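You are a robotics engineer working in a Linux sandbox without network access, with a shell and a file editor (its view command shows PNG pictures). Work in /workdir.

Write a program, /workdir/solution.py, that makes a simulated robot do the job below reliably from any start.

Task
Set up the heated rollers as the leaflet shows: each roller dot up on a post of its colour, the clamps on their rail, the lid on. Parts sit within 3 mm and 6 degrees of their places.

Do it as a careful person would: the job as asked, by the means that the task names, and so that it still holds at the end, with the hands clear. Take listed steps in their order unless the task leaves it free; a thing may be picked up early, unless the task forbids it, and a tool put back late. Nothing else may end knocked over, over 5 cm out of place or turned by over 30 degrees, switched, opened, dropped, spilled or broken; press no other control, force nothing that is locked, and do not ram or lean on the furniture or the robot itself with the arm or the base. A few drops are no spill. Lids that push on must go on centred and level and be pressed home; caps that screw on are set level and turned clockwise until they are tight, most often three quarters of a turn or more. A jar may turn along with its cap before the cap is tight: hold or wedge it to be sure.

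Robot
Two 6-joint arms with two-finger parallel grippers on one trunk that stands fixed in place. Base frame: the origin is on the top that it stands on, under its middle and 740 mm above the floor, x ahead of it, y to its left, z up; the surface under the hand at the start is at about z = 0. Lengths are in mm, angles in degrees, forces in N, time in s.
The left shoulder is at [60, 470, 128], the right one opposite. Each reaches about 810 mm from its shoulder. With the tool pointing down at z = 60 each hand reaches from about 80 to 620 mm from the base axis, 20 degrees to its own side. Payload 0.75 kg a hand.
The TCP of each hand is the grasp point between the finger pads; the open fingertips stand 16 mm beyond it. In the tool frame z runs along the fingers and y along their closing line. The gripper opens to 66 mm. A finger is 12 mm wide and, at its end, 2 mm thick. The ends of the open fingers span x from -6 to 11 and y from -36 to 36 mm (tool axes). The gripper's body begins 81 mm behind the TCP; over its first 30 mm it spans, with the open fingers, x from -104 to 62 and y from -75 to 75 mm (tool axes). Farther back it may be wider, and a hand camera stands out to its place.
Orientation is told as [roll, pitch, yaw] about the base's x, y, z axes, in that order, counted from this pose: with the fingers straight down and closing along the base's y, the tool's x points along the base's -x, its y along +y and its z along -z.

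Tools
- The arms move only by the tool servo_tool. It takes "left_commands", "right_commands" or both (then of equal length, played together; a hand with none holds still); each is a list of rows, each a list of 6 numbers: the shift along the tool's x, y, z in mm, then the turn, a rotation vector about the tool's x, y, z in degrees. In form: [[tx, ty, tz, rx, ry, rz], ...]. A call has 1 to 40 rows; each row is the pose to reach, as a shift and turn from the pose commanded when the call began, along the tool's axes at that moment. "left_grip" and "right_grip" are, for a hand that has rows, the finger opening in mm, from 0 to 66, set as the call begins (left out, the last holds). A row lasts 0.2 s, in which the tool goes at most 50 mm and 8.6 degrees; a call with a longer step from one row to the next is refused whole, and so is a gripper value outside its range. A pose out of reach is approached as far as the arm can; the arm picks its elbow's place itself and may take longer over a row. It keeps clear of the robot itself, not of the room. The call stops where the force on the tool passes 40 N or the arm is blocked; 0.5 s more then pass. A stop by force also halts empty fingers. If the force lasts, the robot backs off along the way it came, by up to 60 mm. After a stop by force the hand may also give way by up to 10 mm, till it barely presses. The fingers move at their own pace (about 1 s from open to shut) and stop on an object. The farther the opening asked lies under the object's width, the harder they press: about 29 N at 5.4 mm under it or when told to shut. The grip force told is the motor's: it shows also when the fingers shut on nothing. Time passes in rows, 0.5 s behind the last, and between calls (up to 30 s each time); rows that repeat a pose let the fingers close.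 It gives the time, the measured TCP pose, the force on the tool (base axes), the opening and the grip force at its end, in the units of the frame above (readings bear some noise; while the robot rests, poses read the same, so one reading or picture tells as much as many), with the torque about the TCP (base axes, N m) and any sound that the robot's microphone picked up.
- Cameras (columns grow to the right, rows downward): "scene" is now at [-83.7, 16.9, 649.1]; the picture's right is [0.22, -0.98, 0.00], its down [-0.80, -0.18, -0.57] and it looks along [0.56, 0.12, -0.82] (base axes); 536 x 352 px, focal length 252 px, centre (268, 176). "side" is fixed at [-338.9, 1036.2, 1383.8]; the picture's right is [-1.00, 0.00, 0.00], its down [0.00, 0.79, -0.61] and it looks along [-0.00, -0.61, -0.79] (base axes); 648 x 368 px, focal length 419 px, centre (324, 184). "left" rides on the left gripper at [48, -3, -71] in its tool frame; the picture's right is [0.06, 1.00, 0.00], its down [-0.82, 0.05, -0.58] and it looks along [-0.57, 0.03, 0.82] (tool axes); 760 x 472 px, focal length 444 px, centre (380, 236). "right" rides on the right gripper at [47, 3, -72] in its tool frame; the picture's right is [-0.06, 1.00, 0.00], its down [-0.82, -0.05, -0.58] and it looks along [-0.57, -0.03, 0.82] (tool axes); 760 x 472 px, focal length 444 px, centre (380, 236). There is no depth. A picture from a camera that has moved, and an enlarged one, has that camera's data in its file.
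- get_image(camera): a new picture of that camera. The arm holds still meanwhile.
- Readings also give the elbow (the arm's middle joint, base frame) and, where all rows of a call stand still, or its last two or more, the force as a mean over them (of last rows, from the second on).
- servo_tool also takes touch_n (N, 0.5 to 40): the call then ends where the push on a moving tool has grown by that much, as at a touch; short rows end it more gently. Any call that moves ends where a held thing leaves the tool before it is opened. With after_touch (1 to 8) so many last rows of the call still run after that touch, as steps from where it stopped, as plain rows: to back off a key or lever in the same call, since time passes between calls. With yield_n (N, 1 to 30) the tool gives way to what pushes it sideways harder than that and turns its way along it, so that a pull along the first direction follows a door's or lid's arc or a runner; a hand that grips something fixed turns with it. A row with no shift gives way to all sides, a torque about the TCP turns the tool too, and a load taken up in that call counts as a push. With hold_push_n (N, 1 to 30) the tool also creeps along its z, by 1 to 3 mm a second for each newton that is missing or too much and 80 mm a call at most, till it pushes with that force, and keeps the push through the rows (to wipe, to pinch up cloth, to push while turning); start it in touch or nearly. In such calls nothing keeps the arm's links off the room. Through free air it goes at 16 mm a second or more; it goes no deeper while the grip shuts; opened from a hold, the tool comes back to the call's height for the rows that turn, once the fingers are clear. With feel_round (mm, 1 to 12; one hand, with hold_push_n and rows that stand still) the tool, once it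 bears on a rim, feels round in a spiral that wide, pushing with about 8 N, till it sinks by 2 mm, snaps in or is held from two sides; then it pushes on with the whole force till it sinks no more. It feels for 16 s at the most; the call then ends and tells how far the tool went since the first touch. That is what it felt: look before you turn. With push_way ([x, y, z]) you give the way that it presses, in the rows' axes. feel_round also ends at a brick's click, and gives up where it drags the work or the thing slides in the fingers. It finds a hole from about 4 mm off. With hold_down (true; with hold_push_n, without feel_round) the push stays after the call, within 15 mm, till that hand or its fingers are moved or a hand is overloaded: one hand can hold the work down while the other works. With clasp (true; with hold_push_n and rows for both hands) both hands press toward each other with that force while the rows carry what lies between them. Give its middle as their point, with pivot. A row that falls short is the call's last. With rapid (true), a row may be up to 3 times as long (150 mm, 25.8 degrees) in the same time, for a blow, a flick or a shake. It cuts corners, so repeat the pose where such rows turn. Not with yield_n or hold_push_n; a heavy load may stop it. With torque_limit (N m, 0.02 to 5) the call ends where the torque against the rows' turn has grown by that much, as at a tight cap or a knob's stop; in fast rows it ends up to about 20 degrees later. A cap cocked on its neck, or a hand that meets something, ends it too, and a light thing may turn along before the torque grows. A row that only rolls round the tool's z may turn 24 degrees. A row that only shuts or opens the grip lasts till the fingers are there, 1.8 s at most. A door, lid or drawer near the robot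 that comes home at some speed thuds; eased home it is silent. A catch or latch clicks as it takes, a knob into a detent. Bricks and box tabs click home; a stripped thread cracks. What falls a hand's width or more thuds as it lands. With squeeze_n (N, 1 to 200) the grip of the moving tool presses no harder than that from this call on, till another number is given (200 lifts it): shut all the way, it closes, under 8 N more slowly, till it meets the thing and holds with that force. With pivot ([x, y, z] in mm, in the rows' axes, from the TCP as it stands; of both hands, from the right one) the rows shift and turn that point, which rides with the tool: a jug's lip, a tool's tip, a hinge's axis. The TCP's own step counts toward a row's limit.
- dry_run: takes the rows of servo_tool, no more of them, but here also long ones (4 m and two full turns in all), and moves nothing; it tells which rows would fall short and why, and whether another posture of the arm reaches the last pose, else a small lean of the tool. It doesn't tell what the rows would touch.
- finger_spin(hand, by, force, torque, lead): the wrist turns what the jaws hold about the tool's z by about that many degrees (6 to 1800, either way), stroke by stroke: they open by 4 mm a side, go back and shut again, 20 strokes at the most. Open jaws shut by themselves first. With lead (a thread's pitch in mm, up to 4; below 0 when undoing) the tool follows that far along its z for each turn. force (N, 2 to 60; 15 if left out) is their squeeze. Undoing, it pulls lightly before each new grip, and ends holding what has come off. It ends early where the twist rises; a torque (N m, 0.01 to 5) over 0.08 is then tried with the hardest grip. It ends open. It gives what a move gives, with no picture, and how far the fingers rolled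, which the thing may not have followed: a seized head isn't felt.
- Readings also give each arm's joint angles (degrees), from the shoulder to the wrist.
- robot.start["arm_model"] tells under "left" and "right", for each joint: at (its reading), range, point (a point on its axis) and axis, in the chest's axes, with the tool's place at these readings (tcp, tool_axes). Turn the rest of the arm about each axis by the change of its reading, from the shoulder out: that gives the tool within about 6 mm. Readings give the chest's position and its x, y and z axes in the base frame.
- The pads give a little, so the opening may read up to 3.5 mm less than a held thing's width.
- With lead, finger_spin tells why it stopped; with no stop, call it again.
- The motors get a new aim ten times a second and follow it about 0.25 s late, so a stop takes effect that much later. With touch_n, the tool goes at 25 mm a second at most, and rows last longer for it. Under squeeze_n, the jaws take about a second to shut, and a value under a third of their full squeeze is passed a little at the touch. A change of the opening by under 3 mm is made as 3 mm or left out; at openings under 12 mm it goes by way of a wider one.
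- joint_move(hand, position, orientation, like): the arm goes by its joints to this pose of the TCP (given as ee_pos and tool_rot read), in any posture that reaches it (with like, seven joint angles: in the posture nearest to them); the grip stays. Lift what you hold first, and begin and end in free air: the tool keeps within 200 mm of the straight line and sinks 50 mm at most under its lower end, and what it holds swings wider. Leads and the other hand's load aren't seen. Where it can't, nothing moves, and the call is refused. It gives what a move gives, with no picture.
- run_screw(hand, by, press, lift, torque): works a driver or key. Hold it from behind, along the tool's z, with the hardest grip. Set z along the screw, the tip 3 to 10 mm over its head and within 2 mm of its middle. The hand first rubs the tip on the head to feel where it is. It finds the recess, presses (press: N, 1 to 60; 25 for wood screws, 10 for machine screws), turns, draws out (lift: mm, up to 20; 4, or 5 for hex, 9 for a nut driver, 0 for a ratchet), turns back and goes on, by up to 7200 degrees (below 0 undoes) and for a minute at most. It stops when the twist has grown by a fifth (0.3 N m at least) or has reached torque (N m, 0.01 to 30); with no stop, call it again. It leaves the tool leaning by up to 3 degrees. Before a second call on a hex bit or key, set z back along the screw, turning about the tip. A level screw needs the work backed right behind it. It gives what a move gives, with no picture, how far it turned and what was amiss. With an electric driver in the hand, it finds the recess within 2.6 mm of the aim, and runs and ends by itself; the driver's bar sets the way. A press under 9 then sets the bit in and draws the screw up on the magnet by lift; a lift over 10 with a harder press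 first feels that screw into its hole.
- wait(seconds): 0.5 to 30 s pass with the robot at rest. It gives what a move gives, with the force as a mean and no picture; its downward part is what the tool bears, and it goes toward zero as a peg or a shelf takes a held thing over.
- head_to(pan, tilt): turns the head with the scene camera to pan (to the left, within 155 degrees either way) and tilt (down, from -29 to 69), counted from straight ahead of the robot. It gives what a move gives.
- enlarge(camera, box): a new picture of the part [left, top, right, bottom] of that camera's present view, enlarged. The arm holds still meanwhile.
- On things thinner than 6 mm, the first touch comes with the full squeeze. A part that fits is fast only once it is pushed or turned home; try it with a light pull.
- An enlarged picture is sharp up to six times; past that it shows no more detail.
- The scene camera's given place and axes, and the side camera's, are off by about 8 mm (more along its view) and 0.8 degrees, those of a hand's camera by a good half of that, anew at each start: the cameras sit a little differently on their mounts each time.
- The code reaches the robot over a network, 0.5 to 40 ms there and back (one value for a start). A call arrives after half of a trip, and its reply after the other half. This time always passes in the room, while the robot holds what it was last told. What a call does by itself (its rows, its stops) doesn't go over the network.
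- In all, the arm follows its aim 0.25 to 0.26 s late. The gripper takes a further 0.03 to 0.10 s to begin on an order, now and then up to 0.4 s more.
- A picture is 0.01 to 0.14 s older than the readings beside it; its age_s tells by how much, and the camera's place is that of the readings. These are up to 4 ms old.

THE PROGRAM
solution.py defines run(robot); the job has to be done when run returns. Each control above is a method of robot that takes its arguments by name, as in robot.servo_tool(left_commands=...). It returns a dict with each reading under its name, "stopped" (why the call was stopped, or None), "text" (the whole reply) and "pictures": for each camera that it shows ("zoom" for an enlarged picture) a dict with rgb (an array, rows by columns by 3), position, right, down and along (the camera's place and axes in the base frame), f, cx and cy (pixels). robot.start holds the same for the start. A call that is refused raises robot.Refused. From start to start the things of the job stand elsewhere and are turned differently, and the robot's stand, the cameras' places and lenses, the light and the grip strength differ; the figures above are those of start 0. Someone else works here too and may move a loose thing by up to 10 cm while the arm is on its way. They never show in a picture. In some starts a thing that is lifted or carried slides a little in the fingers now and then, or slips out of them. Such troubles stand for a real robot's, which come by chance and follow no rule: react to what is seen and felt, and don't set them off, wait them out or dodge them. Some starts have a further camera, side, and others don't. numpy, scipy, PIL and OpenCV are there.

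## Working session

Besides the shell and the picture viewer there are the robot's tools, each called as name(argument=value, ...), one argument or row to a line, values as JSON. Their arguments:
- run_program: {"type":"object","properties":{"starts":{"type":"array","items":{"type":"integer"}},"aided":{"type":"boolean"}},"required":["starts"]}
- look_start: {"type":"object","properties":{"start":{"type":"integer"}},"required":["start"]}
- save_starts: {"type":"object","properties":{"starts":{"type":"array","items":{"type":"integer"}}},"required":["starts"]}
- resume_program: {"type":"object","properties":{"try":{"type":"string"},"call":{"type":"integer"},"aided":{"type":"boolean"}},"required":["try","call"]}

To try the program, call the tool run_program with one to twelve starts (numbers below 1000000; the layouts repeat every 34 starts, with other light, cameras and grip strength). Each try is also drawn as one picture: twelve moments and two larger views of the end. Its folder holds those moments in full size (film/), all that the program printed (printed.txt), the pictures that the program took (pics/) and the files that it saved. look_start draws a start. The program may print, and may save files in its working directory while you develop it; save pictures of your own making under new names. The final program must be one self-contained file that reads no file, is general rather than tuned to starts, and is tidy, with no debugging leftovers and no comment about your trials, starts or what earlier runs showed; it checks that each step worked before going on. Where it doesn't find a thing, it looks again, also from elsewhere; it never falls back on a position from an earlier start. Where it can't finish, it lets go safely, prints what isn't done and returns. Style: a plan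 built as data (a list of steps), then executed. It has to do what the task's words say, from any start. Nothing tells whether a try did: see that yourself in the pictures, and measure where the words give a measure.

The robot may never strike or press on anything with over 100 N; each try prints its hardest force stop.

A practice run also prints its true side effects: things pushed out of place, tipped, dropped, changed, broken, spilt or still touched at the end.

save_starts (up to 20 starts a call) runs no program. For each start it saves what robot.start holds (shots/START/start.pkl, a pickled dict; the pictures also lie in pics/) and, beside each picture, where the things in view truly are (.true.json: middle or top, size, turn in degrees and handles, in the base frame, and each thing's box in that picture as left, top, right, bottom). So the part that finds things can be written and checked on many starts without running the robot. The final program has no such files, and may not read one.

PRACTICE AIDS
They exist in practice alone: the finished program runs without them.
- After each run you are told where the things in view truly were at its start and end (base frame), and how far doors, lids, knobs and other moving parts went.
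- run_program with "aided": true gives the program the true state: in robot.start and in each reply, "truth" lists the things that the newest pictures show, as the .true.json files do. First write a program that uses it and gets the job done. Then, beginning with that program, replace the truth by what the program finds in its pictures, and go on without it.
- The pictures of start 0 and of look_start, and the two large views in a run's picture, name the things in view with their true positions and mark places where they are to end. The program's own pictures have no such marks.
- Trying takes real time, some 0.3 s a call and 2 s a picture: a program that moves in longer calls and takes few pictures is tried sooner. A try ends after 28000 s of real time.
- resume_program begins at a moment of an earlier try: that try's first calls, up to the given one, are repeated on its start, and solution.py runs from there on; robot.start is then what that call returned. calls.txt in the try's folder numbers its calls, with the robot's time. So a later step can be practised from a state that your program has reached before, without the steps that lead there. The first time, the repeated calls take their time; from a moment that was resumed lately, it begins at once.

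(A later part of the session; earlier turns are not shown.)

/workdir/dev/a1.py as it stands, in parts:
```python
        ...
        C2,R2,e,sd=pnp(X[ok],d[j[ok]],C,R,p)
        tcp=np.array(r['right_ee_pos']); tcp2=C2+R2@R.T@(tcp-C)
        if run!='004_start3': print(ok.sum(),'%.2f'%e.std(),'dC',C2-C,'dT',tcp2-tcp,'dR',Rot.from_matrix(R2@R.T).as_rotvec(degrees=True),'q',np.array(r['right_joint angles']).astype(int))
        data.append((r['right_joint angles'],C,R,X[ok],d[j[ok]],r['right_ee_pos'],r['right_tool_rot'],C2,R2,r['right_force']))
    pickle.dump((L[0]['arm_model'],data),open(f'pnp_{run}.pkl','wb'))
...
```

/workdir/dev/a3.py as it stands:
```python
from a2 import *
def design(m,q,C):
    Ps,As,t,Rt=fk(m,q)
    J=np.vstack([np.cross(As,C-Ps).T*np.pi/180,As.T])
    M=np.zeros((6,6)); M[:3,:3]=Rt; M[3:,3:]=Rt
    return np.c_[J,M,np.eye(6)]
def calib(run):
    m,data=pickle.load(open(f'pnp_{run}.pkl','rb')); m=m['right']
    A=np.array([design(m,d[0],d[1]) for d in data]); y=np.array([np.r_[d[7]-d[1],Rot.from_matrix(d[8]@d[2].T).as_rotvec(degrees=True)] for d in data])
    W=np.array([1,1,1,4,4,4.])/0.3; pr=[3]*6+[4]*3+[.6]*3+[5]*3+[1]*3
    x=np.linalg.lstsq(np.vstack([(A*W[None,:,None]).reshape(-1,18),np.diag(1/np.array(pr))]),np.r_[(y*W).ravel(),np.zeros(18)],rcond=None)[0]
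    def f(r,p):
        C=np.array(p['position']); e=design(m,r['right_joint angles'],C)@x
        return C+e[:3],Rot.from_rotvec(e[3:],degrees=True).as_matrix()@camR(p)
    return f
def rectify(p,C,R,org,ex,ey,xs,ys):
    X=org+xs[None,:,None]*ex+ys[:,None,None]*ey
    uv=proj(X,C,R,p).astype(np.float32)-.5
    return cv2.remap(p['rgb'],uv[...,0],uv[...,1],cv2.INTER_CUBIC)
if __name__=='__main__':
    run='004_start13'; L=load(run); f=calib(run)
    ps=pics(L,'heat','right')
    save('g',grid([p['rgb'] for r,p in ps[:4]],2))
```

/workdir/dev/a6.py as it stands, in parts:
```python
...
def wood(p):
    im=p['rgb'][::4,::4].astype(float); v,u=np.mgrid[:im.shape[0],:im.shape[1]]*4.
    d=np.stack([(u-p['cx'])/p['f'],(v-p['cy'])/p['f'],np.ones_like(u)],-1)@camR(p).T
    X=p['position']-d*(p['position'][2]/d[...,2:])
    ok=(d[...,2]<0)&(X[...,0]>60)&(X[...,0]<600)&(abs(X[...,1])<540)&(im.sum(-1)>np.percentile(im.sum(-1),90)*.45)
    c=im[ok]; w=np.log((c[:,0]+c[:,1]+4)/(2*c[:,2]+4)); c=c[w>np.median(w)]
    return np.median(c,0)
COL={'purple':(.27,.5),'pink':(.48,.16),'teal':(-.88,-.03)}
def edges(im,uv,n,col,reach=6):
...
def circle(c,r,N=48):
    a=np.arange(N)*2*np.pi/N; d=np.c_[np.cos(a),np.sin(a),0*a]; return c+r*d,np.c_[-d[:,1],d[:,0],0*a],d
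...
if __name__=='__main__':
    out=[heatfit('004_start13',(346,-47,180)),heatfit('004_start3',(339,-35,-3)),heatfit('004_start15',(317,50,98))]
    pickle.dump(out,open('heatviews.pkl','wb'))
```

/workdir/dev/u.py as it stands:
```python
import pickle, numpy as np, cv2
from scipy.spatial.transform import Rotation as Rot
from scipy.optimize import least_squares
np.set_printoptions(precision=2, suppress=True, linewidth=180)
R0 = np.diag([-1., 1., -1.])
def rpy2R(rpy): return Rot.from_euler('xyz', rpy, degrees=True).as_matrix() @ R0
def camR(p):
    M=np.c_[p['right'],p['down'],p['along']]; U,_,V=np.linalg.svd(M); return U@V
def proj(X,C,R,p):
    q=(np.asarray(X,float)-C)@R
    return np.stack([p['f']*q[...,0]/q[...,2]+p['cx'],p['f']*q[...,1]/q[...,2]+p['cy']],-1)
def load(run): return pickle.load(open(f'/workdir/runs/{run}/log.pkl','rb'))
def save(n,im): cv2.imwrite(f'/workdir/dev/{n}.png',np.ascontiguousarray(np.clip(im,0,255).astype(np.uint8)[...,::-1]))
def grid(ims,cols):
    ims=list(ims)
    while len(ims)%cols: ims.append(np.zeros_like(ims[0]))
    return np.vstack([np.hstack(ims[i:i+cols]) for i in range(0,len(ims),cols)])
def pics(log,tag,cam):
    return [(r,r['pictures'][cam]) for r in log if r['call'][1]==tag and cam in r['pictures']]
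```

```bash
cd /workdir/dev; cat > a8.py <<'EOF'
from a6 import *
CEN=np.array([[x,43] for x in -106+53*np.arange(4)]+[[x,1] for x in -106+53*np.arange(4)]+[[x,-38.9] for x in -110.05+41.75*np.arange(5)])
out=pickle.load(open('heatviews.pkl','rb'))
views=[]
for k,(vs,O,Rz,c) in enumerate(out):
    O2=O+Rz@np.r_[(c-CEN).mean(0),0]+[0,0,(-.1,.5,.5)[k]]
    views+=[(p,(C-O2)@Rz,Rz.T@R) for p,C,R in vs]
    if k==0: O13,Rz13=O2,Rz
f=calib('004_start13'); L=load('005_start13')
kind=[0]*4+[1]*4+[2]*5
def refine(p,C,R):
    im=p['rgb']*np.array([1.03,1,1.03],np.float32)
    for reach in (6,3):
        obs=[]
        for i in range(13):
            X,T,D=circle(np.r_[CEN[i],48.2],(12.5,10.6,8.5)[kind[i]]); uv=proj(X,C,R,p); t=proj(X+.1*T,C,R,p)-uv
            n=np.c_[-t[:,1],t[:,0]]/np.linalg.norm(t,axis=1)[:,None]; n*=np.sign(((proj(X+.1*D,C,R,p)-uv)*n).sum(1))[:,None]
            e=edges(im,uv,n,list(COL.values())[kind[i]],reach); ok=(uv>8).all(1)&(uv<[752,464]).all(1)&~np.isnan(e)
            if ok.sum()>8: obs.append((X[ok],(uv+e[:,None]*n)[ok],n[ok]))
        X,uv,n=[np.concatenate(a) for a in zip(*obs)]
        s=least_squares(lambda x:np.r_[((proj(X,C+x[:3],Rot.from_rotvec(x[3:]/300).as_matrix()@R,p)-uv)*n).sum(1),x*.3],np.zeros(6),loss='cauchy',f_scale=.4)
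        C,R=C+s.x[:3],Rot.from_rotvec(s.x[3:]/300).as_matrix()@R
    return C,R
zv=[]
for (r,p),(_,z) in zip(pics(L,'rail','right'),pics(L,'railz','zoom')):
    C,R=f(r,p); C,R=refine(p,(C-O13)@Rz13,Rz13.T@R); zv.append((z,C,R))
pickle.dump((views,zv),open('hv2.pkl','wb'))
EOF
python3 a8.py; cat > a9.py <<'EOF'
from u import *
views,zv=pickle.load(open('hv2.pkl','rb'))
def box(c,s):
    c,s=np.array(c,float),np.array(s)/2; E=[]
    for a in range(3):
        for u in (-1,1):
            for v in (-1,1):
                d=np.zeros(3); d[(a+1)%3]=u; d[(a+2)%3]=v; e=np.eye(3)[a]; E.append((c+(d-e)*s,c+(d+e)*s))
    return E
def draw(im,E,C,R,p,col):
    for a,b in E:
        P=a+(b-a)*np.linspace(0,1,40)[:,None]; ok=((P-C)@R)[:,2]>10; uv=proj(P[ok],C,R,p)-.5
        if len(uv)>1: cv2.polylines(im,[(np.clip(uv,-9999,9999)*16).astype(np.int32)],False,col,1,cv2.LINE_AA,4)
def tri(obs):
    A=np.zeros((3,3)); b=np.zeros(3)
    for (p,C,R),(u,v) in obs:
        d=R@[(u-p['cx'])/p['f'],(v-p['cy'])/p['f'],1]; d/=np.linalg.norm(d); M=np.eye(3)-np.outer(d,d); A+=M; b+=M@C
    return np.linalg.solve(A,b)
def onz(view,uv,z,ax=2):
    p,C,R=view; d=R@[(uv[0]-p['cx'])/p['f'],(uv[1]-p['cy'])/p['f'],1]; return C+d*(z-C[ax])/d[ax]
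if __name__=='__main__':
    print(zv[0][0]['rgb'].shape)
    ims=[]
    for p,C,R in zv+[views[2]]:
        im=p['rgb'].copy()
        draw(im,box([114,0,56],[23,124,16]),C,R,p,(255,0,0))
        for y in (-62,-31,0,31,62): draw(im,box([114,y,58],[26,3,20]),C,R,p,(0,255,0))
        draw(im,box([0,0,44],[276,138,8]),C,R,p,(0,0,255)); draw(im,box([0,0,20],[286,146,40]),C,R,p,(0,255,255))
        for (x,y,r) in [(53,43,9),(53,1,7),(57,-38.9,5)]:
            a=np.linspace(0,6.283,30)
            for z in (48,91): P=np.c_[x+r*np.cos(a),y+r*np.sin(a),z+0*a]; draw(im,list(zip(P[:-1],P[1:])),C,R,p,(255,255,0))
        ims.append(cv2.resize(im,(760,472)))
    save('g',grid(ims,2))
EOF
python3 a9.py
```

```text
(472, 760, 3)
```

View /workdir/dev/g.png

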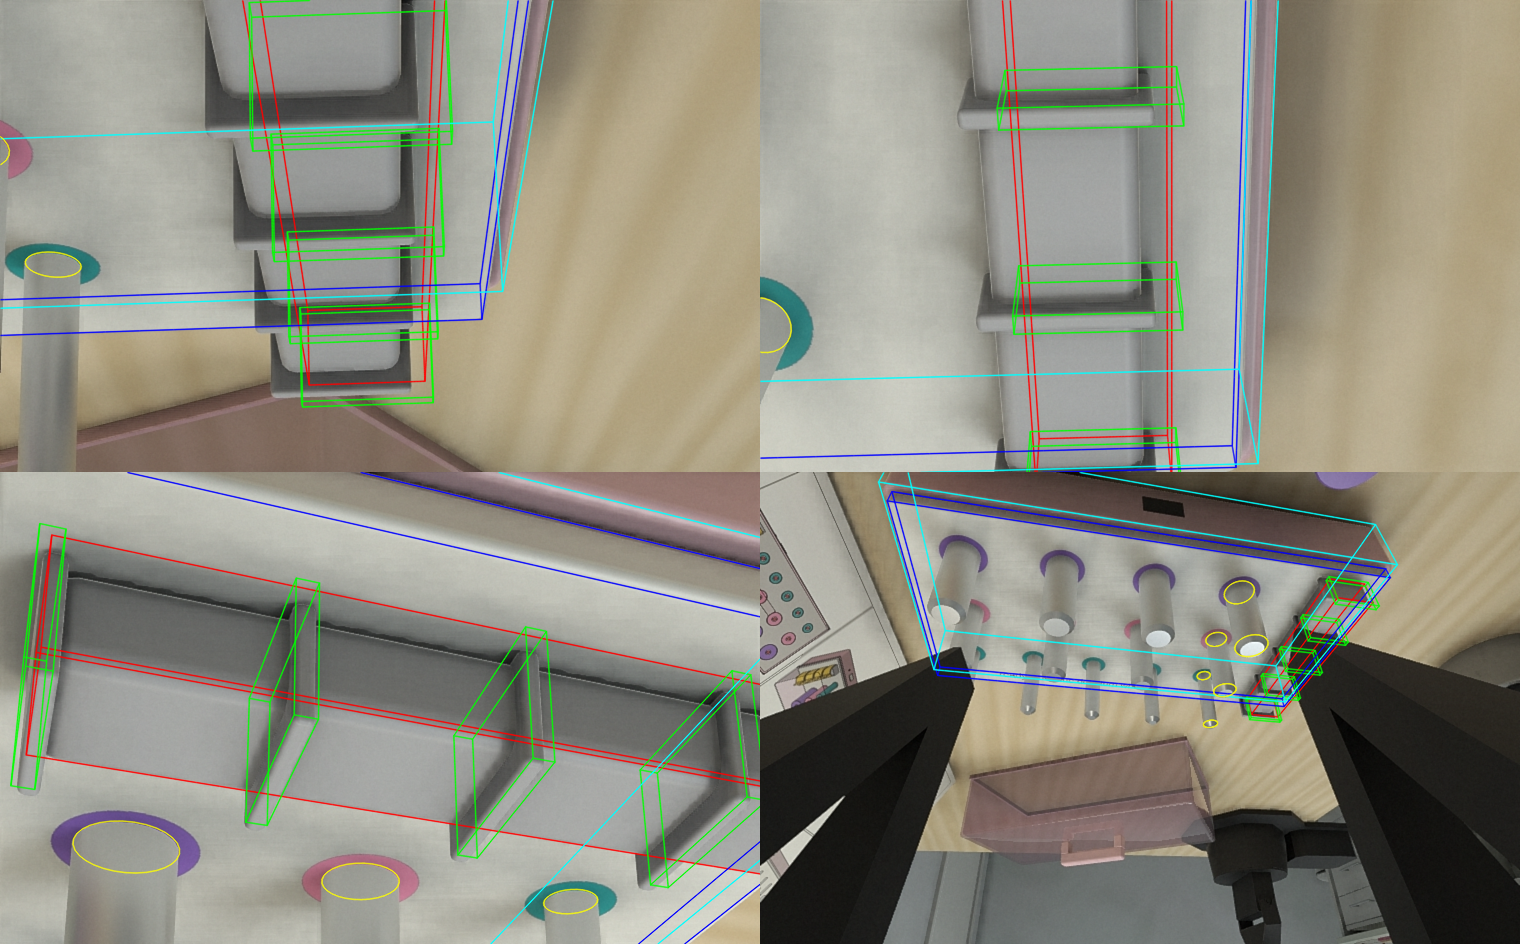

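```bash
cd /workdir/dev; cat > a10.py <<'EOF'
from a9 import *
ims=[]
for p,C,R in zv:
    im=p['rgb'].copy()
    draw(im,box([109,0,55],[23,124,14]),C,R,p,(255,0,0))
    for y in 31*np.arange(-2,3): draw(im,box([109,y,57],[28,3,18]),C,R,p,(0,255,0))
    ims.append(im)
from a3 import calib
f=calib('004_start13'); L=load('005_start13')
Rz=Rot.from_euler('z',-15,degrees=True).as_matrix(); O=np.array([339,-383,4.])
def clampE():
    a=np.linspace(0,np.pi,13); E=[]
    for r in (15,13):
        pr=np.r_[[[r,0]],np.c_[r*np.cos(a),14+r*np.sin(a)],[[-r,0]]]
        for y in (-13,13): P=np.c_[pr[:,0],y+0*pr[:,0],pr[:,1]]; E+=list(zip(P[:-1],P[1:]))
    E+=[(np.array([x,-13,0.]),np.array([x,13,0.])) for x in (-15,15)]
    return E+box([0,0,33.5],[3,20,9])
for k,((r,p),(_,z)) in enumerate(zip(pics(L,'clamp','right'),pics(L,'clampz','zoom'))):
    C,R=f(r,p); C,R=(C-O)@Rz,Rz.T@R
    im=(z if k!=1 else z)['rgb'].copy(); draw(im,clampE(),C,R,z,(255,0,0))
    if k==1:
        z2=dict(p,f=p['f']*3,cx=(p['cx']-280)*3,cy=(p['cy']-0)*3); im=cv2.resize(p['rgb'],None,fx=3,fy=3,interpolation=cv2.INTER_CUBIC)[:472,840:1600].copy(); draw(im,clampE(),C,R,z2,(255,0,0))
    ims.append(im)
save('g',grid(ims,2))
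EOF
python3 a10.py
```

```text
(no output)
```

View /workdir/dev/g.png

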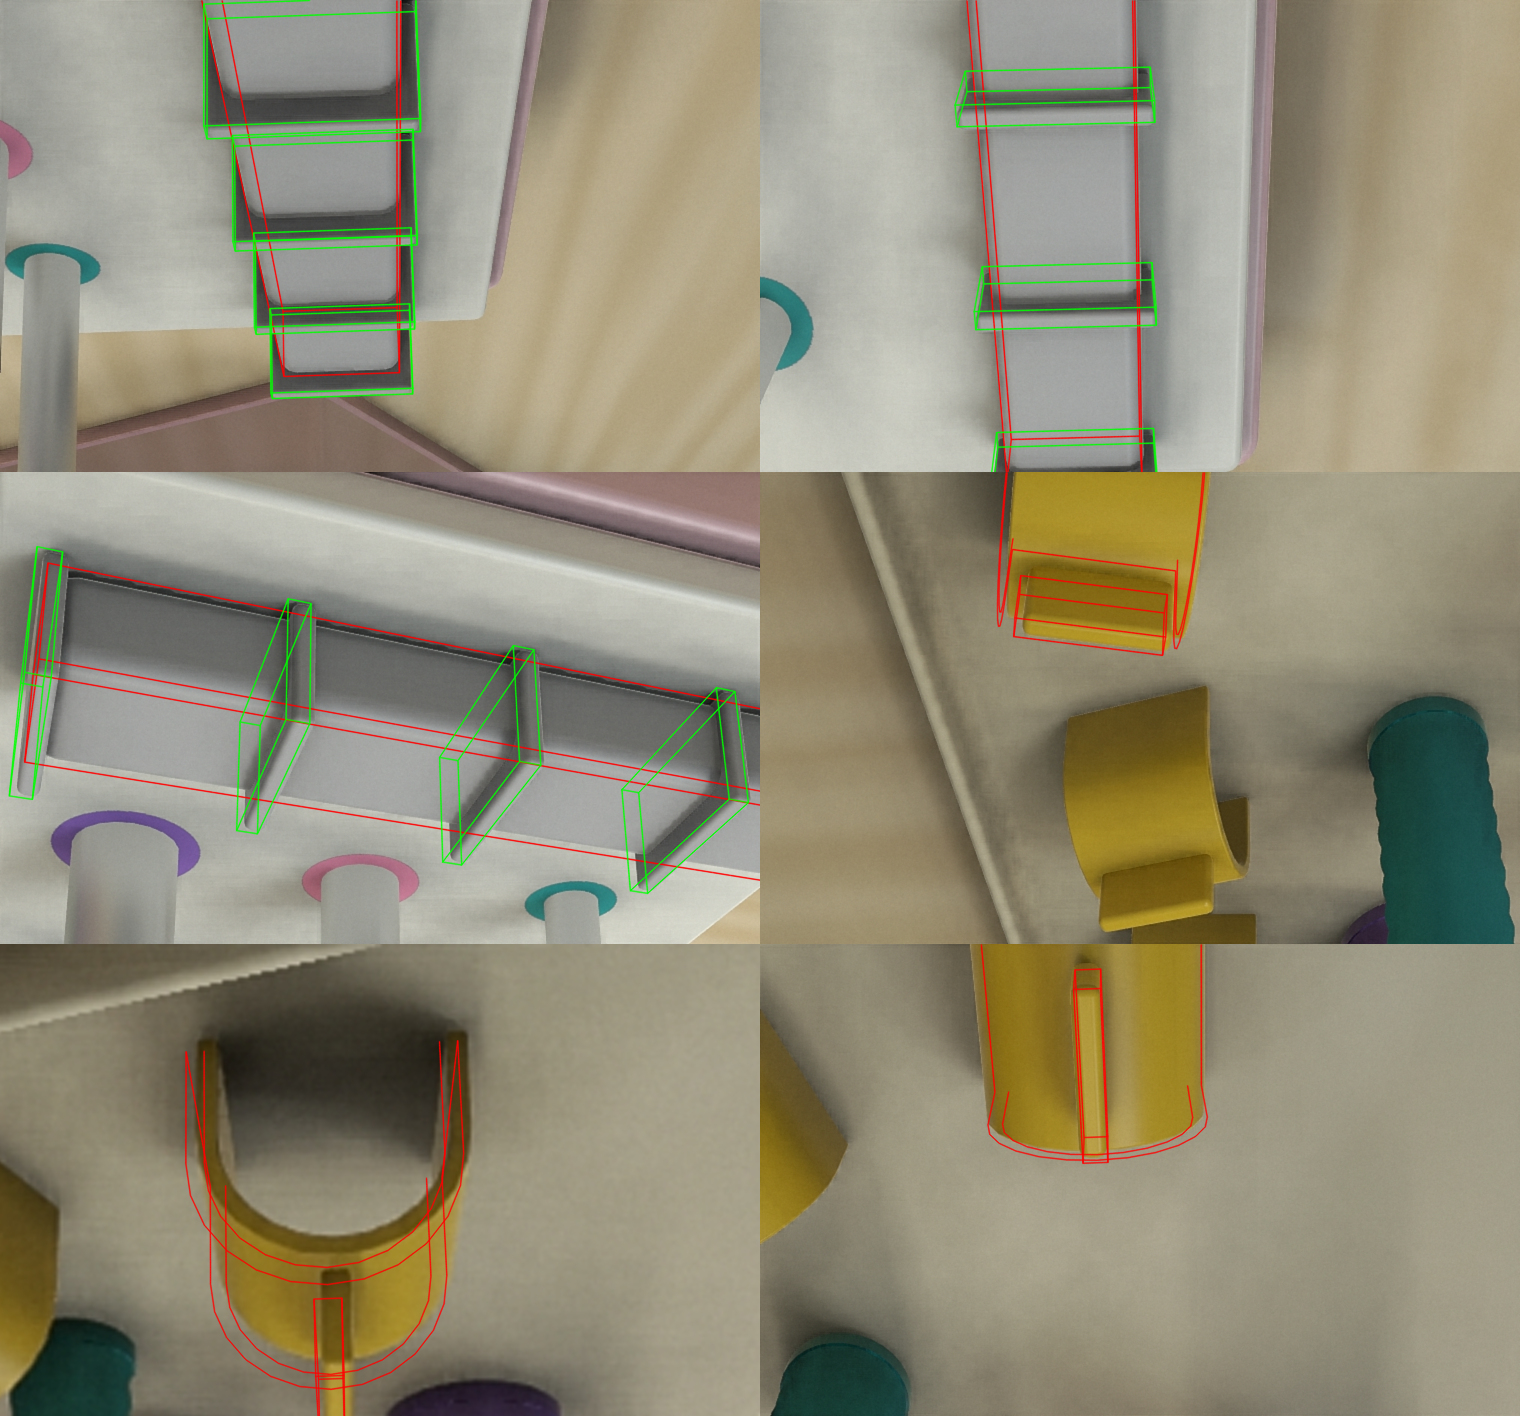

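```bash
cd /workdir/dev; cat > a11.py <<'EOF'
from a3 import *
from a6 import wood
from a1 import dots
# finger outline from several openings
def sil(rgb):
    g=cv2.GaussianBlur(rgb.astype(np.float32).max(-1),(0,0),.6); return g
for run in ['004_start13','004_start15','004_start3']:
    L=load(run); m,data=pickle.load(open(f'pnp_{run}.pkl','rb'))
    A=np.array([design(m['right'],d[0],d[1]) for d in data]); y=np.array([np.r_[d[7]-d[1],Rot.from_matrix(d[8]@d[2].T).as_rotvec(degrees=True)] for d in data])
    W=np.array([1,1,1,4,4,4.])/0.3; pr=[3]*6+[4]*3+[.6]*3+[5]*3+[1]*3
    x=np.linalg.lstsq(np.vstack([(A*W[None,:,None]).reshape(-1,18),np.diag(1/np.array(pr))]),np.r_[(y*W).ravel(),np.zeros(18)],rcond=None)[0]
    r,p=pics(L,'fing','right')[0]; Rt=rpy2R(r['right_tool_rot'])
    C=Rt.T@(p['position']-r['right_ee_pos'])+x[6:9]; R=Rot.from_rotvec(x[9:12],degrees=True).as_matrix()@Rt.T@camR(p)
    print(run,C)
    pickle.dump((C,R),open(f'mount_{run}.pkl','wb'))
L=load('004_start13'); ims=[]
for r,p in [pics(L,'fing','right')[i] for i in (0,3)]:
    im=np.clip(255*(p['rgb']/255.)**.5,0,255).astype(np.uint8); im=cv2.resize(im,None,fx=2,fy=2,interpolation=cv2.INTER_CUBIC)[280:]
    for u in range(0,760,50): cv2.line(im,(2*u,0),(2*u,8),(255,255,0)); cv2.putText(im,str(u),(2*u,20),0,.4,(255,255,0))
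    for v in range(150,472,50): cv2.line(im,(0,2*v-280),(8,2*v-280),(255,255,0)); cv2.putText(im,str(v),(10,2*v-280),0,.4,(255,255,0))
    ims.append(im)
save('g',np.vstack(ims))
EOF
python3 a11.py
```

```text
004_start13 [ 47.48   5.73 -62.33]
004_start15 [ 41.88   2.37 -65.3 ]
004_start3 [ 47.87   1.23 -76.11]
```

View /workdir/dev/g.png

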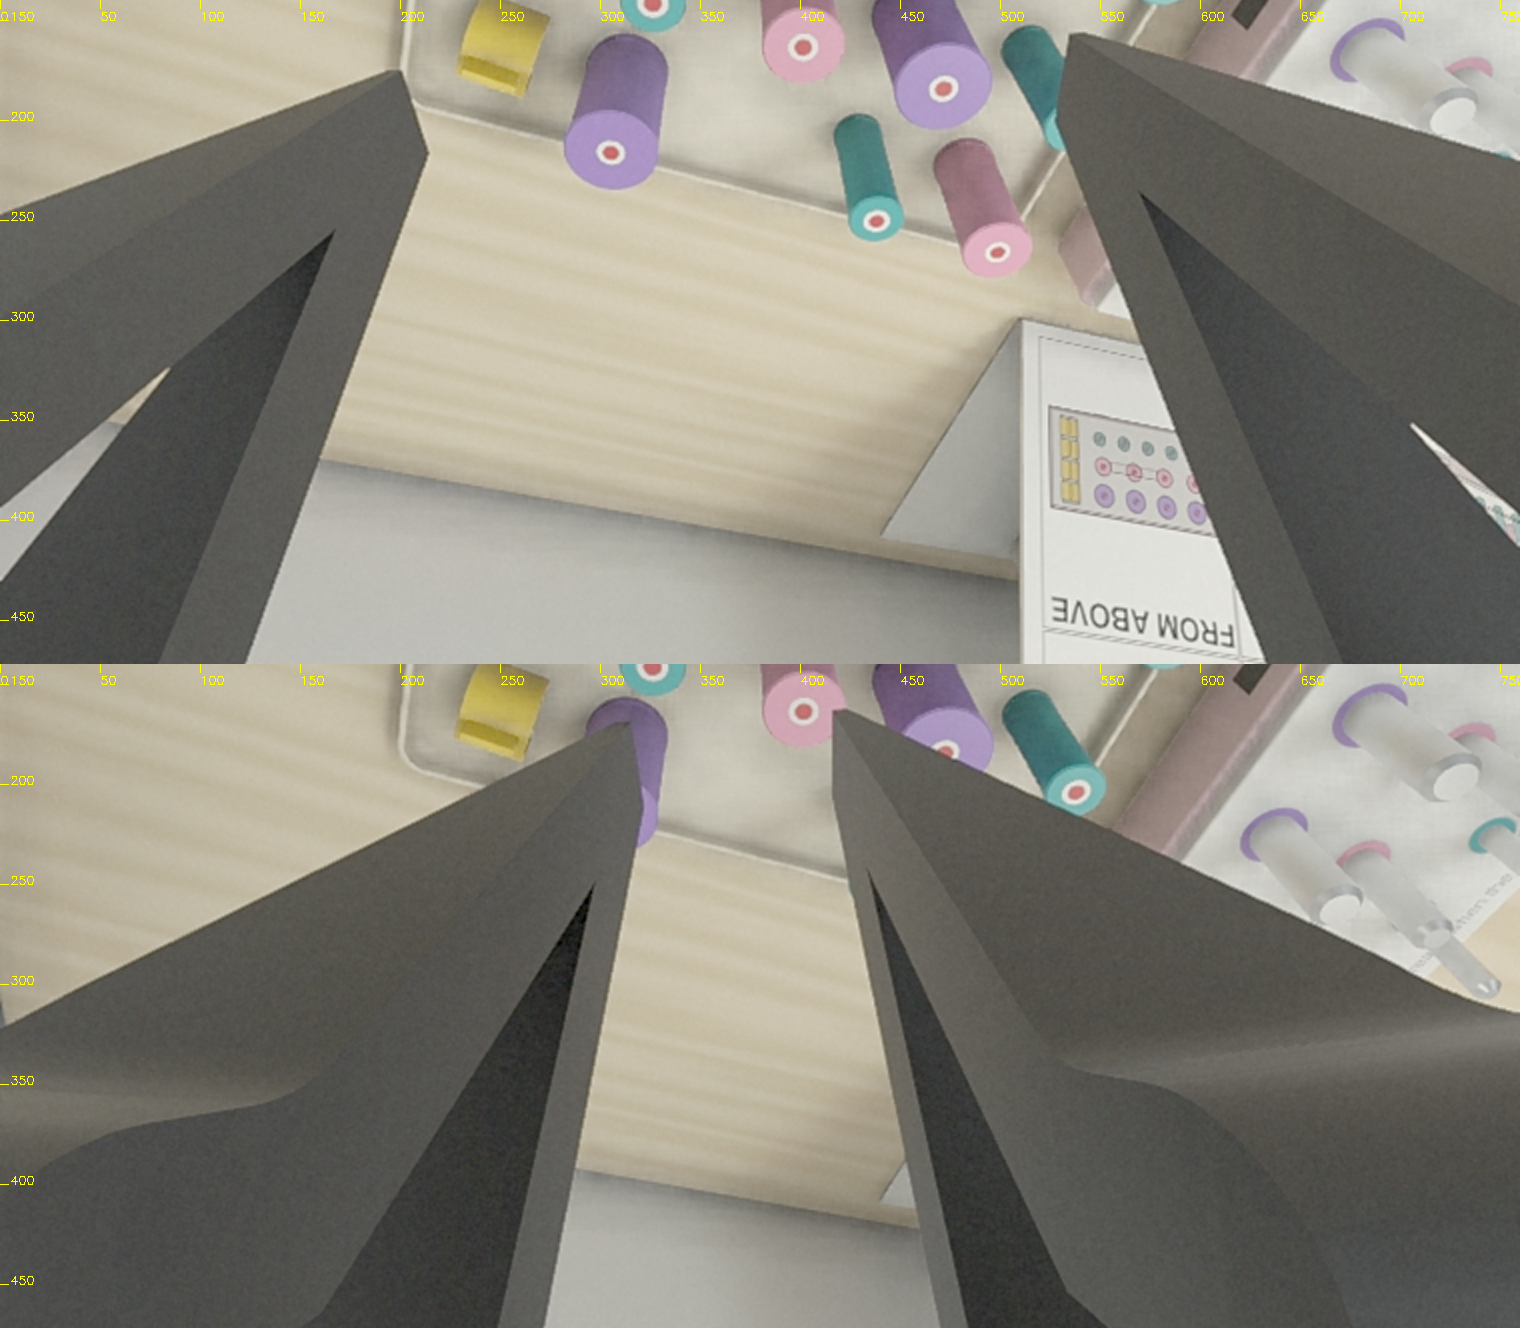

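```bash
cd /workdir/dev; cat > a12.py <<'EOF'
from u import *
from a9 import onz
C,R=pickle.load(open('mount_004_start13.pkl','rb')); p=dict(f=443.7,cx=380,cy=236); v=(p,C,R)
for y,pts in ((-33.05,[(200.3,175.2),(214.3,216.5),(122.5,472),(0,300),(167,255)]),(33.05,[(534.5,157),(528.5,200),(633,472),(760,294),(570,236)]),(-9.95,[(315.5,169),(321.7,210),(272,472),(297.5,249)]),(9.95,[(416,163),(416,206),(470,472),(533,340)])):
    print(y,[onz(v,q,y,1) for q in pts])
def ray(q): d=R@[(q[0]-380)/443.7,(q[1]-236)/443.7,1]; return d/np.linalg.norm(d)
def line(obs):
    A=[];b=[]
    for sg,w,q1,q2 in obs:
        n=np.cross(ray(q1),ray(q2)); n/=np.linalg.norm(n); A.append(n*[1,sg,1]); b.append(n@(C-[0,sg*w/2,0]))
    A,b=np.array(A),np.array(b)
    for z in (16,0,-20,-40): print(z,np.linalg.lstsq(A[:,:2],b-A[:,2]*z,rcond=None)[:2])
line([(-1,66.1,(194.5,175.3),(0,247)),(1,66.1,(543,157),(760,220)),(-1,19.9,(309,169),(0,323)),(1,19.9,(424,163),(700,306))])
def tri(obs):
    A=np.zeros((3,3)); b=np.zeros(3)
    for y,q in obs:
        d=ray(q); M=np.eye(3)-np.outer(d,d); A+=M; b+=M@(C-[0,y,0])
    return np.linalg.solve(A,b)
print(tri([(-33.05,(200.3,175.2)),(33.05,(534.5,157)),(-9.95,(315.5,169)),(9.95,(416,163))]),tri([(-33.05,(214.3,216.5)),(33.05,(528.5,200)),(-9.95,(321.7,210)),(9.95,(416,206))]))
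print(tri([(-33.05,(200.3,175.2)),(-9.95,(315.5,169))]),tri([(33.05,(534.5,157)),(9.95,(416,163))]))
EOF
python3 a12.py
```

```text
-33.05 [array([  7.57, -33.05,  17.86]), array([ -2.55, -33.05,  18.11]), array([-12.11, -33.05, -31.57]), array([ 19.41, -33.05, -30.73]), array([  3.3 , -33.05,  -2.92])]
33.05 [array([ 8.97, 33.05, 15.66]), array([-0.31, 33.05, 15.18]), array([ -8.24,  33.05, -35.25]), array([ 22.91,  33.05, -37.53]), array([ 5.64, 33.05, -5.74])]
-9.95 [array([ 6.71, -9.95, 19.79]), array([-3.09, -9.95, 19.58]), array([ -4.56,  -9.95, -35.95]), array([ 5.42, -9.95, -5.7 ])]
9.95 [array([12.68,  9.95,  8.13]), array([3.04, 9.95, 9.5 ]), array([ 17.69,   9.95, -47.57]), array([ 36.39,   9.95, -52.77])]
16 (array([7.71, 3.43]), array([0.26]))
0 (array([11.59,  8.71]), array([0.23]))
-20 (array([16.45, 15.3 ]), array([0.25]))
-40 (array([21.31, 21.9 ]), array([0.34]))
[ 8.19  0.51 16.96] [-1.55  0.55 16.92]
[ 8.22  0.6  16.65] [ 8.2   0.54 17.21]
```

```bash
mkdir -p /workdir/src; cd /workdir/src; cat > 00_head.py <<'EOF'
"""Set up the heated rollers: purple, pink and teal rollers on their posts, the clamps on the rail, the lid on.

The scene camera finds the things.  The hand cameras calibrate the soft arms on the coloured rings and red
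dots, and measure each part against its place just before it goes in.  Lengths are in mm; poses are 4 x 4
matrices in the base frame.
"""
import itertools
from dataclasses import dataclass

import cv2
import numpy as np
from scipy.optimize import least_squares
from scipy.spatial.transform import Rotation

DEG = np.pi / 180
UP = np.array([0., 0., 1.])


class Trouble(Exception):
    """A step didn't work; a new look and another try may help."""


# ---------------------------------------------------------------- geometry

def rx(a):
    c, s = np.cos(a), np.sin(a)
    return np.array([[1, 0, 0], [0, c, -s], [0, s, c]])


def ry(a):
    c, s = np.cos(a), np.sin(a)
    return np.array([[c, 0, s], [0, 1, 0], [-s, 0, c]])


def rz(a):
    c, s = np.cos(a), np.sin(a)
    return np.array([[c, -s, 0], [s, c, 0], [0, 0, 1]])


def turn(vector):
    return cv2.Rodrigues(np.array(vector, float))[0]


def turn_of(R):
    return Rotation.from_matrix(R[:3, :3]).as_rotvec()


def pose(position=(0, 0, 0), R=np.eye(3)):
    T = np.eye(4)
    T[:3, :3], T[:3, 3] = R, position
    return T


def flat(x, y, yaw, z=0.):
    return pose((x, y, z), rz(yaw))


def inv(T):
    return pose(-T[:3, :3].T @ T[:3, 3], T[:3, :3].T)


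def apply(T, points):
    return np.asarray(points, float) @ T[:3, :3].T + T[:3, 3]


def nudge(T, by):
    """T shifted by by[:3] and turned about its own origin by by[3:] degrees, in the outer frame's axes."""
    return pose(T[:3, 3] + by[:3], turn(np.asarray(by[3:]) * DEG) @ T[:3, :3])


def shifted(T, by):
    return pose(T[:3, 3] + by, T[:3, :3])


def heading(vector):
    return np.arctan2(vector[1], vector[0])


def wrap(angle, period=2 * np.pi):
    return (angle + period / 2) % period - period / 2


def unit(v):
    return v / np.maximum(np.linalg.norm(v, axis=-1, keepdims=True), 1e-9)


def angle_between(a, b):
    return np.arccos(np.clip(unit(a) @ unit(b), -1, 1)) / DEG


def circle(radius, z=0., count=32):
    a = np.arange(count) * 2 * np.pi / count
    return np.c_[radius * np.cos(a), radius * np.sin(a), np.full(count, z)]


def corners(xs, ys, zs):
    return np.array(list(itertools.product(xs, ys, zs)), float)


# ---------------------------------------------------------------- the things

ROLLER_RADIUS = {'purple': 16.5, 'pink': 13.5, 'teal': 10.5}
ROLLER_HEIGHT = 62.
DOT_RADIUS, HALO_RADIUS = 3., 5.5
RING_RADIUS = {'purple': 12.5, 'pink': 10.6, 'teal': 8.5}
POST_RADIUS = {'purple': 9., 'pink': 7., 'teal': 5.}
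HEATER_HALF = (143., 74.)
LEDGE_Z, DECK_Z, RAIL_Z, POST_Z = 40., 48., 66., 94.
TRAY_FLOOR = 4.
CLAMP_HEIGHT, ARCH_HEIGHT = 38., 27.

# Places on the heater: the kind of part and its x, y in the heater's frame.
POSTS = ([('purple', -106 + 53. * i, 43.) for i in range(4)]
         + [('pink', -106 + 53. * i, 1.) for i in range(4)]
         + [('teal', -110.05 + 41.75 * i, -38.9) for i in range(5)])
BAYS = [('clamp', 109., -46.5 + 31 * i) for i in range(4)]
PLACES = POSTS + BAYS + [('lid', 0., 0.)]


def roller_shape(radius):
    return [np.r_[circle(radius, 0., 48), circle(radius, ROLLER_HEIGHT, 48)]]


def clamp_shape():
    """The arch in straight pieces, open along y, and the fin on top."""
    a = np.linspace(0, np.pi, 9)
    outer, inner = [np.r_[[[r, 0]], np.c_[r * np.cos(a), ARCH_HEIGHT - 15 + r * np.sin(a)], [[-r, 0]]]
                    for r in (15, 13)]
    pieces = [np.array([(x, y, z) for x, z in np.r_[outer[i:i + 2], inner[i:i + 2]] for y in (-13, 13)])
              for i in range(len(outer) - 1)]
    return pieces + [corners((-1.5, 1.5), (-10, 10), (ARCH_HEIGHT - 1, CLAMP_HEIGHT))]


def finger_shape(opening, side):
    """The tapering end of one finger in the tool frame."""
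    sections = ((16., -1.7, 8.1, 7.7, 3.2), (-26., -8.8, 19., 17.9, 17.3))
    return np.array([(x, side * (opening / 2 + y), z) for z, far, near, back, thick in sections
                     for x, y in ((far, 0), (near, 0), (back, thick), (far + 3, thick))])


SHAPES = {kind: roller_shape(radius) for kind, radius in ROLLER_RADIUS.items()} | {'clamp': clamp_shape()}


EOF
cat > 10_vision.py <<'EOF'
# ---------------------------------------------------------------- pictures

# Colours as (log red/green, log blue/green) in a picture that is balanced on the table's wood.
WOOD = np.array([1.13, 1., 0.8])
TINTS = {'purple': (0.26, 0.48), 'pink': (0.45, 0.15), 'teal': (-0.75, -0.03), 'red': (1., 0.),
         'clamp': (0.2, -1.1)}


def chroma(rgb):
    light = np.log(np.maximum(rgb, 0) + 4)
    return light[..., 0] - light[..., 1], light[..., 2] - light[..., 1]


def share(rgb, colour):
    """How much each pixel looks like that colour, from 0 to 1."""
    if colour == 'finger':
        return np.clip((62 - rgb.max(-1)) / 16, 0, 1)
    u, v = chroma(rgb)
    if colour == 'lid':
        return np.clip((v + 0.15) / 0.08, 0, 1) * np.clip((u - 0.1) / 0.07, 0, 1) * (rgb.max(-1) > 35)
    tu, tv = TINTS[colour]
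    size = np.hypot(tu, tv)
    along, across = (u * tu + v * tv) / size, np.abs(u * tv - v * tu) / size
    return (np.clip((along / size - 0.35) / 0.35, 0, 1) * np.clip((0.14 + 0.3 * along - across) / 0.08, 0, 1)
            * (rgb.max(-1) > 22))


def camera_pose(picture):
    """The pose that the robot gives for a picture's camera."""
    left, _, right = np.linalg.svd(np.c_[picture['right'], picture['down'], picture['along']])
    return pose(picture['position'], left @ right)


class View:
    """A colour-balanced picture with the pose of its camera."""

    def __init__(self, picture, camera, gain=1.):
        self.rgb = (picture['rgb'] * gain).astype(np.float32)
        self.camera = camera
        self.f, self.centre = picture['f'], np.array([picture['cx'], picture['cy']])
        self.size = np.array(self.rgb.shape[1::-1])

    def project(self, points, camera=None):
        camera = self.camera if camera is None else camera
        local = (np.asarray(points, float) - camera[:3, 3]) @ camera[:3, :3]
        return self.f * local[..., :2] / np.maximum(local[..., 2:], 1) + self.centre

    def rays(self, pixels):
        local = (np.asarray(pixels, float) - self.centre) / self.f
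        return np.concatenate([local, np.ones_like(local[..., :1])], -1) @ self.camera[:3, :3].T

    def on_level(self, pixels, z):
        rays = self.rays(pixels)
        return self.camera[:3, 3] + rays * (z - self.camera[2, 3]) / np.minimum(rays[..., 2:], -1e-3)

    def scale(self, point):
        """Pixels per mm at that point."""
        return self.f / max((point - self.camera[:3, 3]) @ self.camera[:3, 2], 1)

    def shows(self, pixels, margin=0):
        return ((pixels > margin) & (pixels < self.size - margin)).all(-1)

    def sample(self, pixels):
        """The colours at a two-dimensional array of pixels; black outside the picture."""
        at = np.clip(pixels - 0.5, -9, 9999).astype(np.float32)
        return cv2.remap(self.rgb, at[..., 0], at[..., 1], cv2.INTER_LINEAR)

    def mask(self, colour):
        return (share(cv2.GaussianBlur(self.rgb, (0, 0), 0.8), colour) > 0.5).astype(np.uint8)

    def silhouette(self, shape, T, grow=0):
        out = np.zeros(self.rgb.shape[:2], np.uint8)
        for piece in shape:
            at = np.clip(self.project(apply(T, piece)) - 0.5, -4000, 4000)
            cv2.fillConvexPoly(out, cv2.convexHull(np.round(at * 8).astype(np.int32)), 1, shift=3)
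        return cv2.dilate(out, np.ones((2 * grow + 1,) * 2, np.uint8)) if grow else out


def white_balance(picture):
    """The gains that give the table's wood its usual colour and brightness."""
    view = View(picture, camera_pose(picture))
    rgb = view.rgb[::3, ::3]
    spot = view.on_level(np.stack(np.meshgrid(np.arange(rgb.shape[1]), np.arange(rgb.shape[0])), -1) * 3, 0)
    bright = rgb.sum(-1) > 0.45 * np.percentile(rgb.sum(-1), 90)
    table = rgb[bright & (spot[..., 0] > 40) & (spot[..., 0] < 600) & (np.abs(spot[..., 1]) < 540)]
    yellow = (table[:, 0] + table[:, 1] + 4) / (table[:, 2] + 2)
    return WOOD * 125 / np.median(table[yellow >= np.median(yellow)], 0)


def find_edges(view, pixels, normals, colour, reach, hidden=True):
    """How far along each normal the colour ends, in pixels; NaN where it doesn't, or where a finger hides it."""
    steps = np.arange(-reach - 3, reach + 3.1, 0.5)
    spots = pixels[:, None] + steps[None, :, None] * normals[:, None]
    profile = view.sample(spots)
    inside = share(profile, colour)
    drop = (inside[:, :-10] + inside[:, 2:-8] - inside[:, 8:-2] - inside[:, 10:]) / 2
    first = (drop - 0.25 * np.abs(steps[5:-5]) / reach).argmax(1)
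    rows = np.arange(len(pixels))
    good = drop[rows, first] > 0.5
    first = first + 1
    for _ in range(3):
        window = profile[rows[:, None], first[:, None] + np.arange(9)]
        contrast = window[:, 0] - window[:, 8]
        mix = ((window[:, 1:8] - window[:, 8:]) * contrast[:, None]).sum(-1) / ((contrast ** 2).sum(-1)[:, None] + 1)
        found = steps[first] + (np.clip(mix, -0.2, 1.2).sum(1) + 0.5) / 2
        first = np.clip(np.round((found - steps[0]) * 2).astype(int) - 4, 0, len(steps) - 9)
    good &= view.shows(pixels + found[:, None] * normals, 3) & (np.linalg.norm(contrast, axis=1) > 12)
    if hidden:
        beyond = window[:, 8]
        good &= (beyond.max(-1) > 55) | (share(beyond, 'purple') + share(beyond, 'teal') > 0.9)
    return np.where(good, found, np.nan)


def rim(view, points):
    """The pixels of a closed convex curve, with their outward normals."""
    pixels = view.project(points)
    along = unit(np.roll(pixels, -1, 0) - np.roll(pixels, 1, 0))
    normals = np.c_[along[:, 1], -along[:, 0]]
    return pixels, normals * np.sign((normals * (pixels - pixels.mean(0))).sum())


def outline(view, shape, T, spacing=4.):
    """Points of a shape of convex pieces that lie on its outline, with their outward normals in the picture."""
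    points, normals, hulls = [], [], []
    for piece in shape:
        pixels = np.clip(view.project(apply(T, piece)), -9999, 9999)
        order = cv2.convexHull(pixels.astype(np.float32), returnPoints=False).ravel()
        hull, solid = pixels[order], piece[order]
        edges = np.roll(hull, -1, 0) - hull
        outward = unit(np.c_[edges[:, 1], -edges[:, 0]])
        outward *= np.sign((outward * (hull - hull.mean(0))).sum())
        run = np.r_[0, np.cumsum(np.linalg.norm(edges, axis=1))]
        at = np.arange(spacing / 2, run[-1], max(spacing, run[-1] / 400))
        k = np.searchsorted(run, at) - 1
        part = ((at - run[k]) / (run[k + 1] - run[k]))[:, None]
        points.append(solid[k] + part * (np.roll(solid, -1, 0)[k] - solid[k]))
        normals.append(outward[k])
        hulls.append((outward, (outward * hull).sum(1)))
    points, normals = np.concatenate(points), np.concatenate(normals)
    pixels = view.project(apply(T, points))
    keep = view.shows(pixels, 3)
    for outward, limit in hulls if len(hulls) > 1 else ():
        for beyond in (1, 4):
            keep &= ((pixels + beyond * normals) @ outward.T > limit).any(1)
    return points[keep], normals[keep]


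@dataclass
class Mark:
    """A ring round a post or the dot on a roller, seen at that pixel."""
    ring: bool
    colour: str
    pixel: np.ndarray
    radius: float = 0.


def find_dots(view):
    """The red dots that show whole in their white halo, with the colour of the roller round them."""
    smooth = cv2.GaussianBlur(view.rgb, (0, 0), 0.7)
    green = np.log(smooth[..., 1] + 5)
    red = np.log(smooth[..., 0] + 5) - green
    kernel = np.ones((45, 45), np.uint8)
    blobs = ((cv2.morphologyEx(green, cv2.MORPH_BLACKHAT, kernel) > 0.4) & (red > 0.4)
             & (smooth[..., 0] > 1.45 * smooth[..., 2]))
    count, labels, stats, _ = cv2.connectedComponentsWithStats(blobs.astype(np.uint8), connectivity=4)
    around = circle(1, count=24)[:, :2]
    marks = []
    for i in range(1, count):
        x, y, w, h, area = stats[i]
        if not 6 <= area < 1800 or area < 0.45 * w * h or not view.shows(np.array([[x, y], [x + w, y + h]]), 4).all():
            continue
        box = np.s_[y - 2:y + h + 2, x - 2:x + w + 2]
        near = cv2.dilate((labels[box] == i).astype(np.uint8), np.ones((3, 3), np.uint8)) > 0
        patch = smooth[box][..., 1]
        dark, light = np.percentile(patch[near], [5, 97])
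        moments = cv2.moments((np.clip((light - patch) / (light - dark + 1) * 1.5 - 0.25, 0, 1) * near).astype(np.float32))
        pixel = np.array([moments['m10'], moments['m01']]) / moments['m00'] + [x - 1.5, y - 1.5]
        spread, axes = np.linalg.eigh(np.array([[moments['mu20'], moments['mu11']],
                                                [moments['mu11'], moments['mu02']]]) / moments['m00'])
        if spread[0] < 0.08 * spread[1]:
            continue
        radii = np.sqrt(spread / np.sqrt(spread.prod()) * moments['m00'] / np.pi)
        halo, face = view.sample(pixel + np.array([1.42, 2.55])[:, None, None] * ((around * radii) @ axes.T))
        pale = halo[:, 1]
        if pale.min() < max(0.6 * np.median(pale), 1.25 * dark) or np.median(chroma(halo)[0]) > 0.33:
            continue
        votes = {colour: share(face, colour).mean() for colour in ROLLER_RADIUS}
        marks.append(Mark(False, max(votes, key=votes.get) if max(votes.values()) > 0.4 else '', pixel, radii[1]))
    return marks


def ring_centre(view, colour, centre):
    """The pixel of the middle of the ring that lies near that point, or None if too little of it shows."""
    scale = view.scale(centre)
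    pixels, normals = rim(view, centre + circle(RING_RADIUS[colour], count=40))
    middle = view.project(centre)
    model = np.c_[normals, ((pixels - middle) * normals).sum(1)]
    fit = np.zeros(3)
    for reach in (max(3, round(2.5 * scale)), 2):
        seen = model @ fit + find_edges(view, pixels + (model @ fit)[:, None] * normals, normals, colour, reach)
        good = ~np.isnan(seen)
        if good.sum() < 15:
            return None
        rows, seen, weight = model[good], seen[good], np.ones(good.sum())
        for _ in range(6):
            fit = np.linalg.solve(rows.T @ (rows * weight[:, None]) + np.diag([1e-3, 1e-3, 150]), rows.T @ (seen * weight))
            weight = 1 / (1 + ((rows @ fit - seen) / 0.4) ** 2)
    if (weight > 0.4).sum() < 15 or abs(fit[2]) > 0.15:
        return None
    return middle + fit[:2]


def find_rings(view, around, half):
    """The rings within a square of the deck's level, found in a picture of that level from above."""
    steps = np.arange(-half, half + 0.5)
    grid = np.stack([*np.meshgrid(around[0] + steps, around[1] + steps), np.full((len(steps),) * 2, DECK_Z)], -1)
    above = view.sample(view.project(grid))
    distance = np.hypot(*np.mgrid[-17:18, -17:18])
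    marks = []
    for colour, radius in RING_RADIUS.items():
        band = (distance > radius - 3.5) & (distance <= radius)
        bare = (distance < radius - 4.5) | ((distance > radius + 1.5) & (distance < radius + 4.5))
        score = cv2.filter2D(share(above, colour).astype(np.float32), -1, band / band.sum() - 1.3 * bare / bare.sum())
        for row, column in np.argwhere((score > 0.2) & (score >= cv2.dilate(score, np.ones((21, 21), np.uint8)))):
            pixel = ring_centre(view, colour, grid[row, column])
            if pixel is not None and all(np.linalg.norm(pixel - m.pixel) > 4 for m in marks):
                marks.append(Mark(True, colour, pixel))
    return marks


EOF
cat > ../build.sh <<'EOF'
#!/bin/bash
cd /workdir; cat src/[0-9]*.py > dev/sol.py; cat dev/sol.py "$@" > solution.py
EOF
chmod +x ../build.sh; ../build.sh; cd ../dev; cat > t1.py <<'EOF'
from sol import *
from u import load,pics,save,grid
import time
def show(v,ms):
    im=np.clip(v.rgb,0,255).astype(np.uint8).copy()
    for m in ms:
        c={'purple':(255,0,255),'pink':(255,0,0),'teal':(0,255,255),'':(255,255,255)}[m.colour]
        cv2.drawMarker(im,tuple(np.round(m.pixel-.5).astype(int).tolist()),c,cv2.MARKER_CROSS if m.ring else cv2.MARKER_TILTED_CROSS,14,1)
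    return im
if __name__=='__main__':
  ims=[]
  for run,H in (('004_start13',(346,-47)),('004_start15',(317,50)),('004_start3',(339,-35)),('003_start0',(329,140))):
    L=load(run)
    import pickle
    st=pickle.load(open(f'../shots/{run.split("start")[1]}/start.pkl','rb'))
    for h in ('right','left'):
        g=white_balance(st['pictures'][h]); out=[]
        for k,(r,p) in enumerate(pics(L,'heat' if run[2]=='4' else '',h)):
            t=time.time(); v=View(p,camera_pose(p),g); ms=find_rings(v,H,190); ds=find_dots(v); out.append((len(ms),len(ds)))
            if k==2: ims.append(cv2.resize(show(v,ms+ds),None,fx=.7,fy=.7,interpolation=cv2.INTER_AREA))
        print(run,h,g.round(2),out,round(time.time()-t,2))
  save('g',grid(ims[1:7]+ims[7:],3)[:660])
EOF
python3 t1.py
```

```text
004_start13 right [0.84 0.81 0.83] [(15, 3), (11, 0), (9, 0), (8, 1), (8, 1), (13, 2), (12, 2), (8, 0), (15, 7), (15, 7)] 0.09
004_start13 left [0.74 0.75 0.78] [(14, 3), (14, 6), (15, 7), (15, 10), (16, 9), (15, 6), (17, 5), (11, 4), (15, 4), (13, 2), (11, 3), (19, 9), (9, 2), (17, 4), (13, 5), (17, 6), (18, 8)] 0.1
004_start15 right [0.98 1.28 1.56] [(6, 0), (11, 0), (12, 0), (10, 2), (10, 1), (7, 1), (11, 0), (11, 1), (10, 3), (11, 3)] 0.08
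004_start15 left [1.04 1.03 1.04] [(13, 3), (9, 1), (12, 4), (12, 2), (13, 2), (13, 0), (9, 1), (13, 0), (13, 0), (14, 1), (12, 2), (13, 1), (13, 1), (11, 1), (11, 1), (14, 8), (12, 1)] 0.07
004_start3 right [1.03 1.07 1.06] [(11, 3), (9, 1), (8, 1), (11, 1), (11, 1), (8, 2), (12, 3), (14, 6), (12, 4), (12, 3)] 0.08
004_start3 left [0.95 1.04 1.09] [(18, 5), (14, 8), (14, 10), (10, 12), (12, 12), (13, 6), (12, 6), (19, 8), (14, 7), (13, 6), (13, 4), (16, 10), (17, 11), (17, 12), (17, 11), (12, 10), (9, 5)] 0.08
003_start0 right [1.02 1.07 1.08] [(0, 9), (0, 3), (0, 0), (0, 11)] 0.06
003_start0 left [1.27 1.12 1.01] [(11, 1), (10, 0), (12, 0), (13, 0), (7, 0), (4, 0), (5, 0), (7, 2), (3, 0)] 0.06
```

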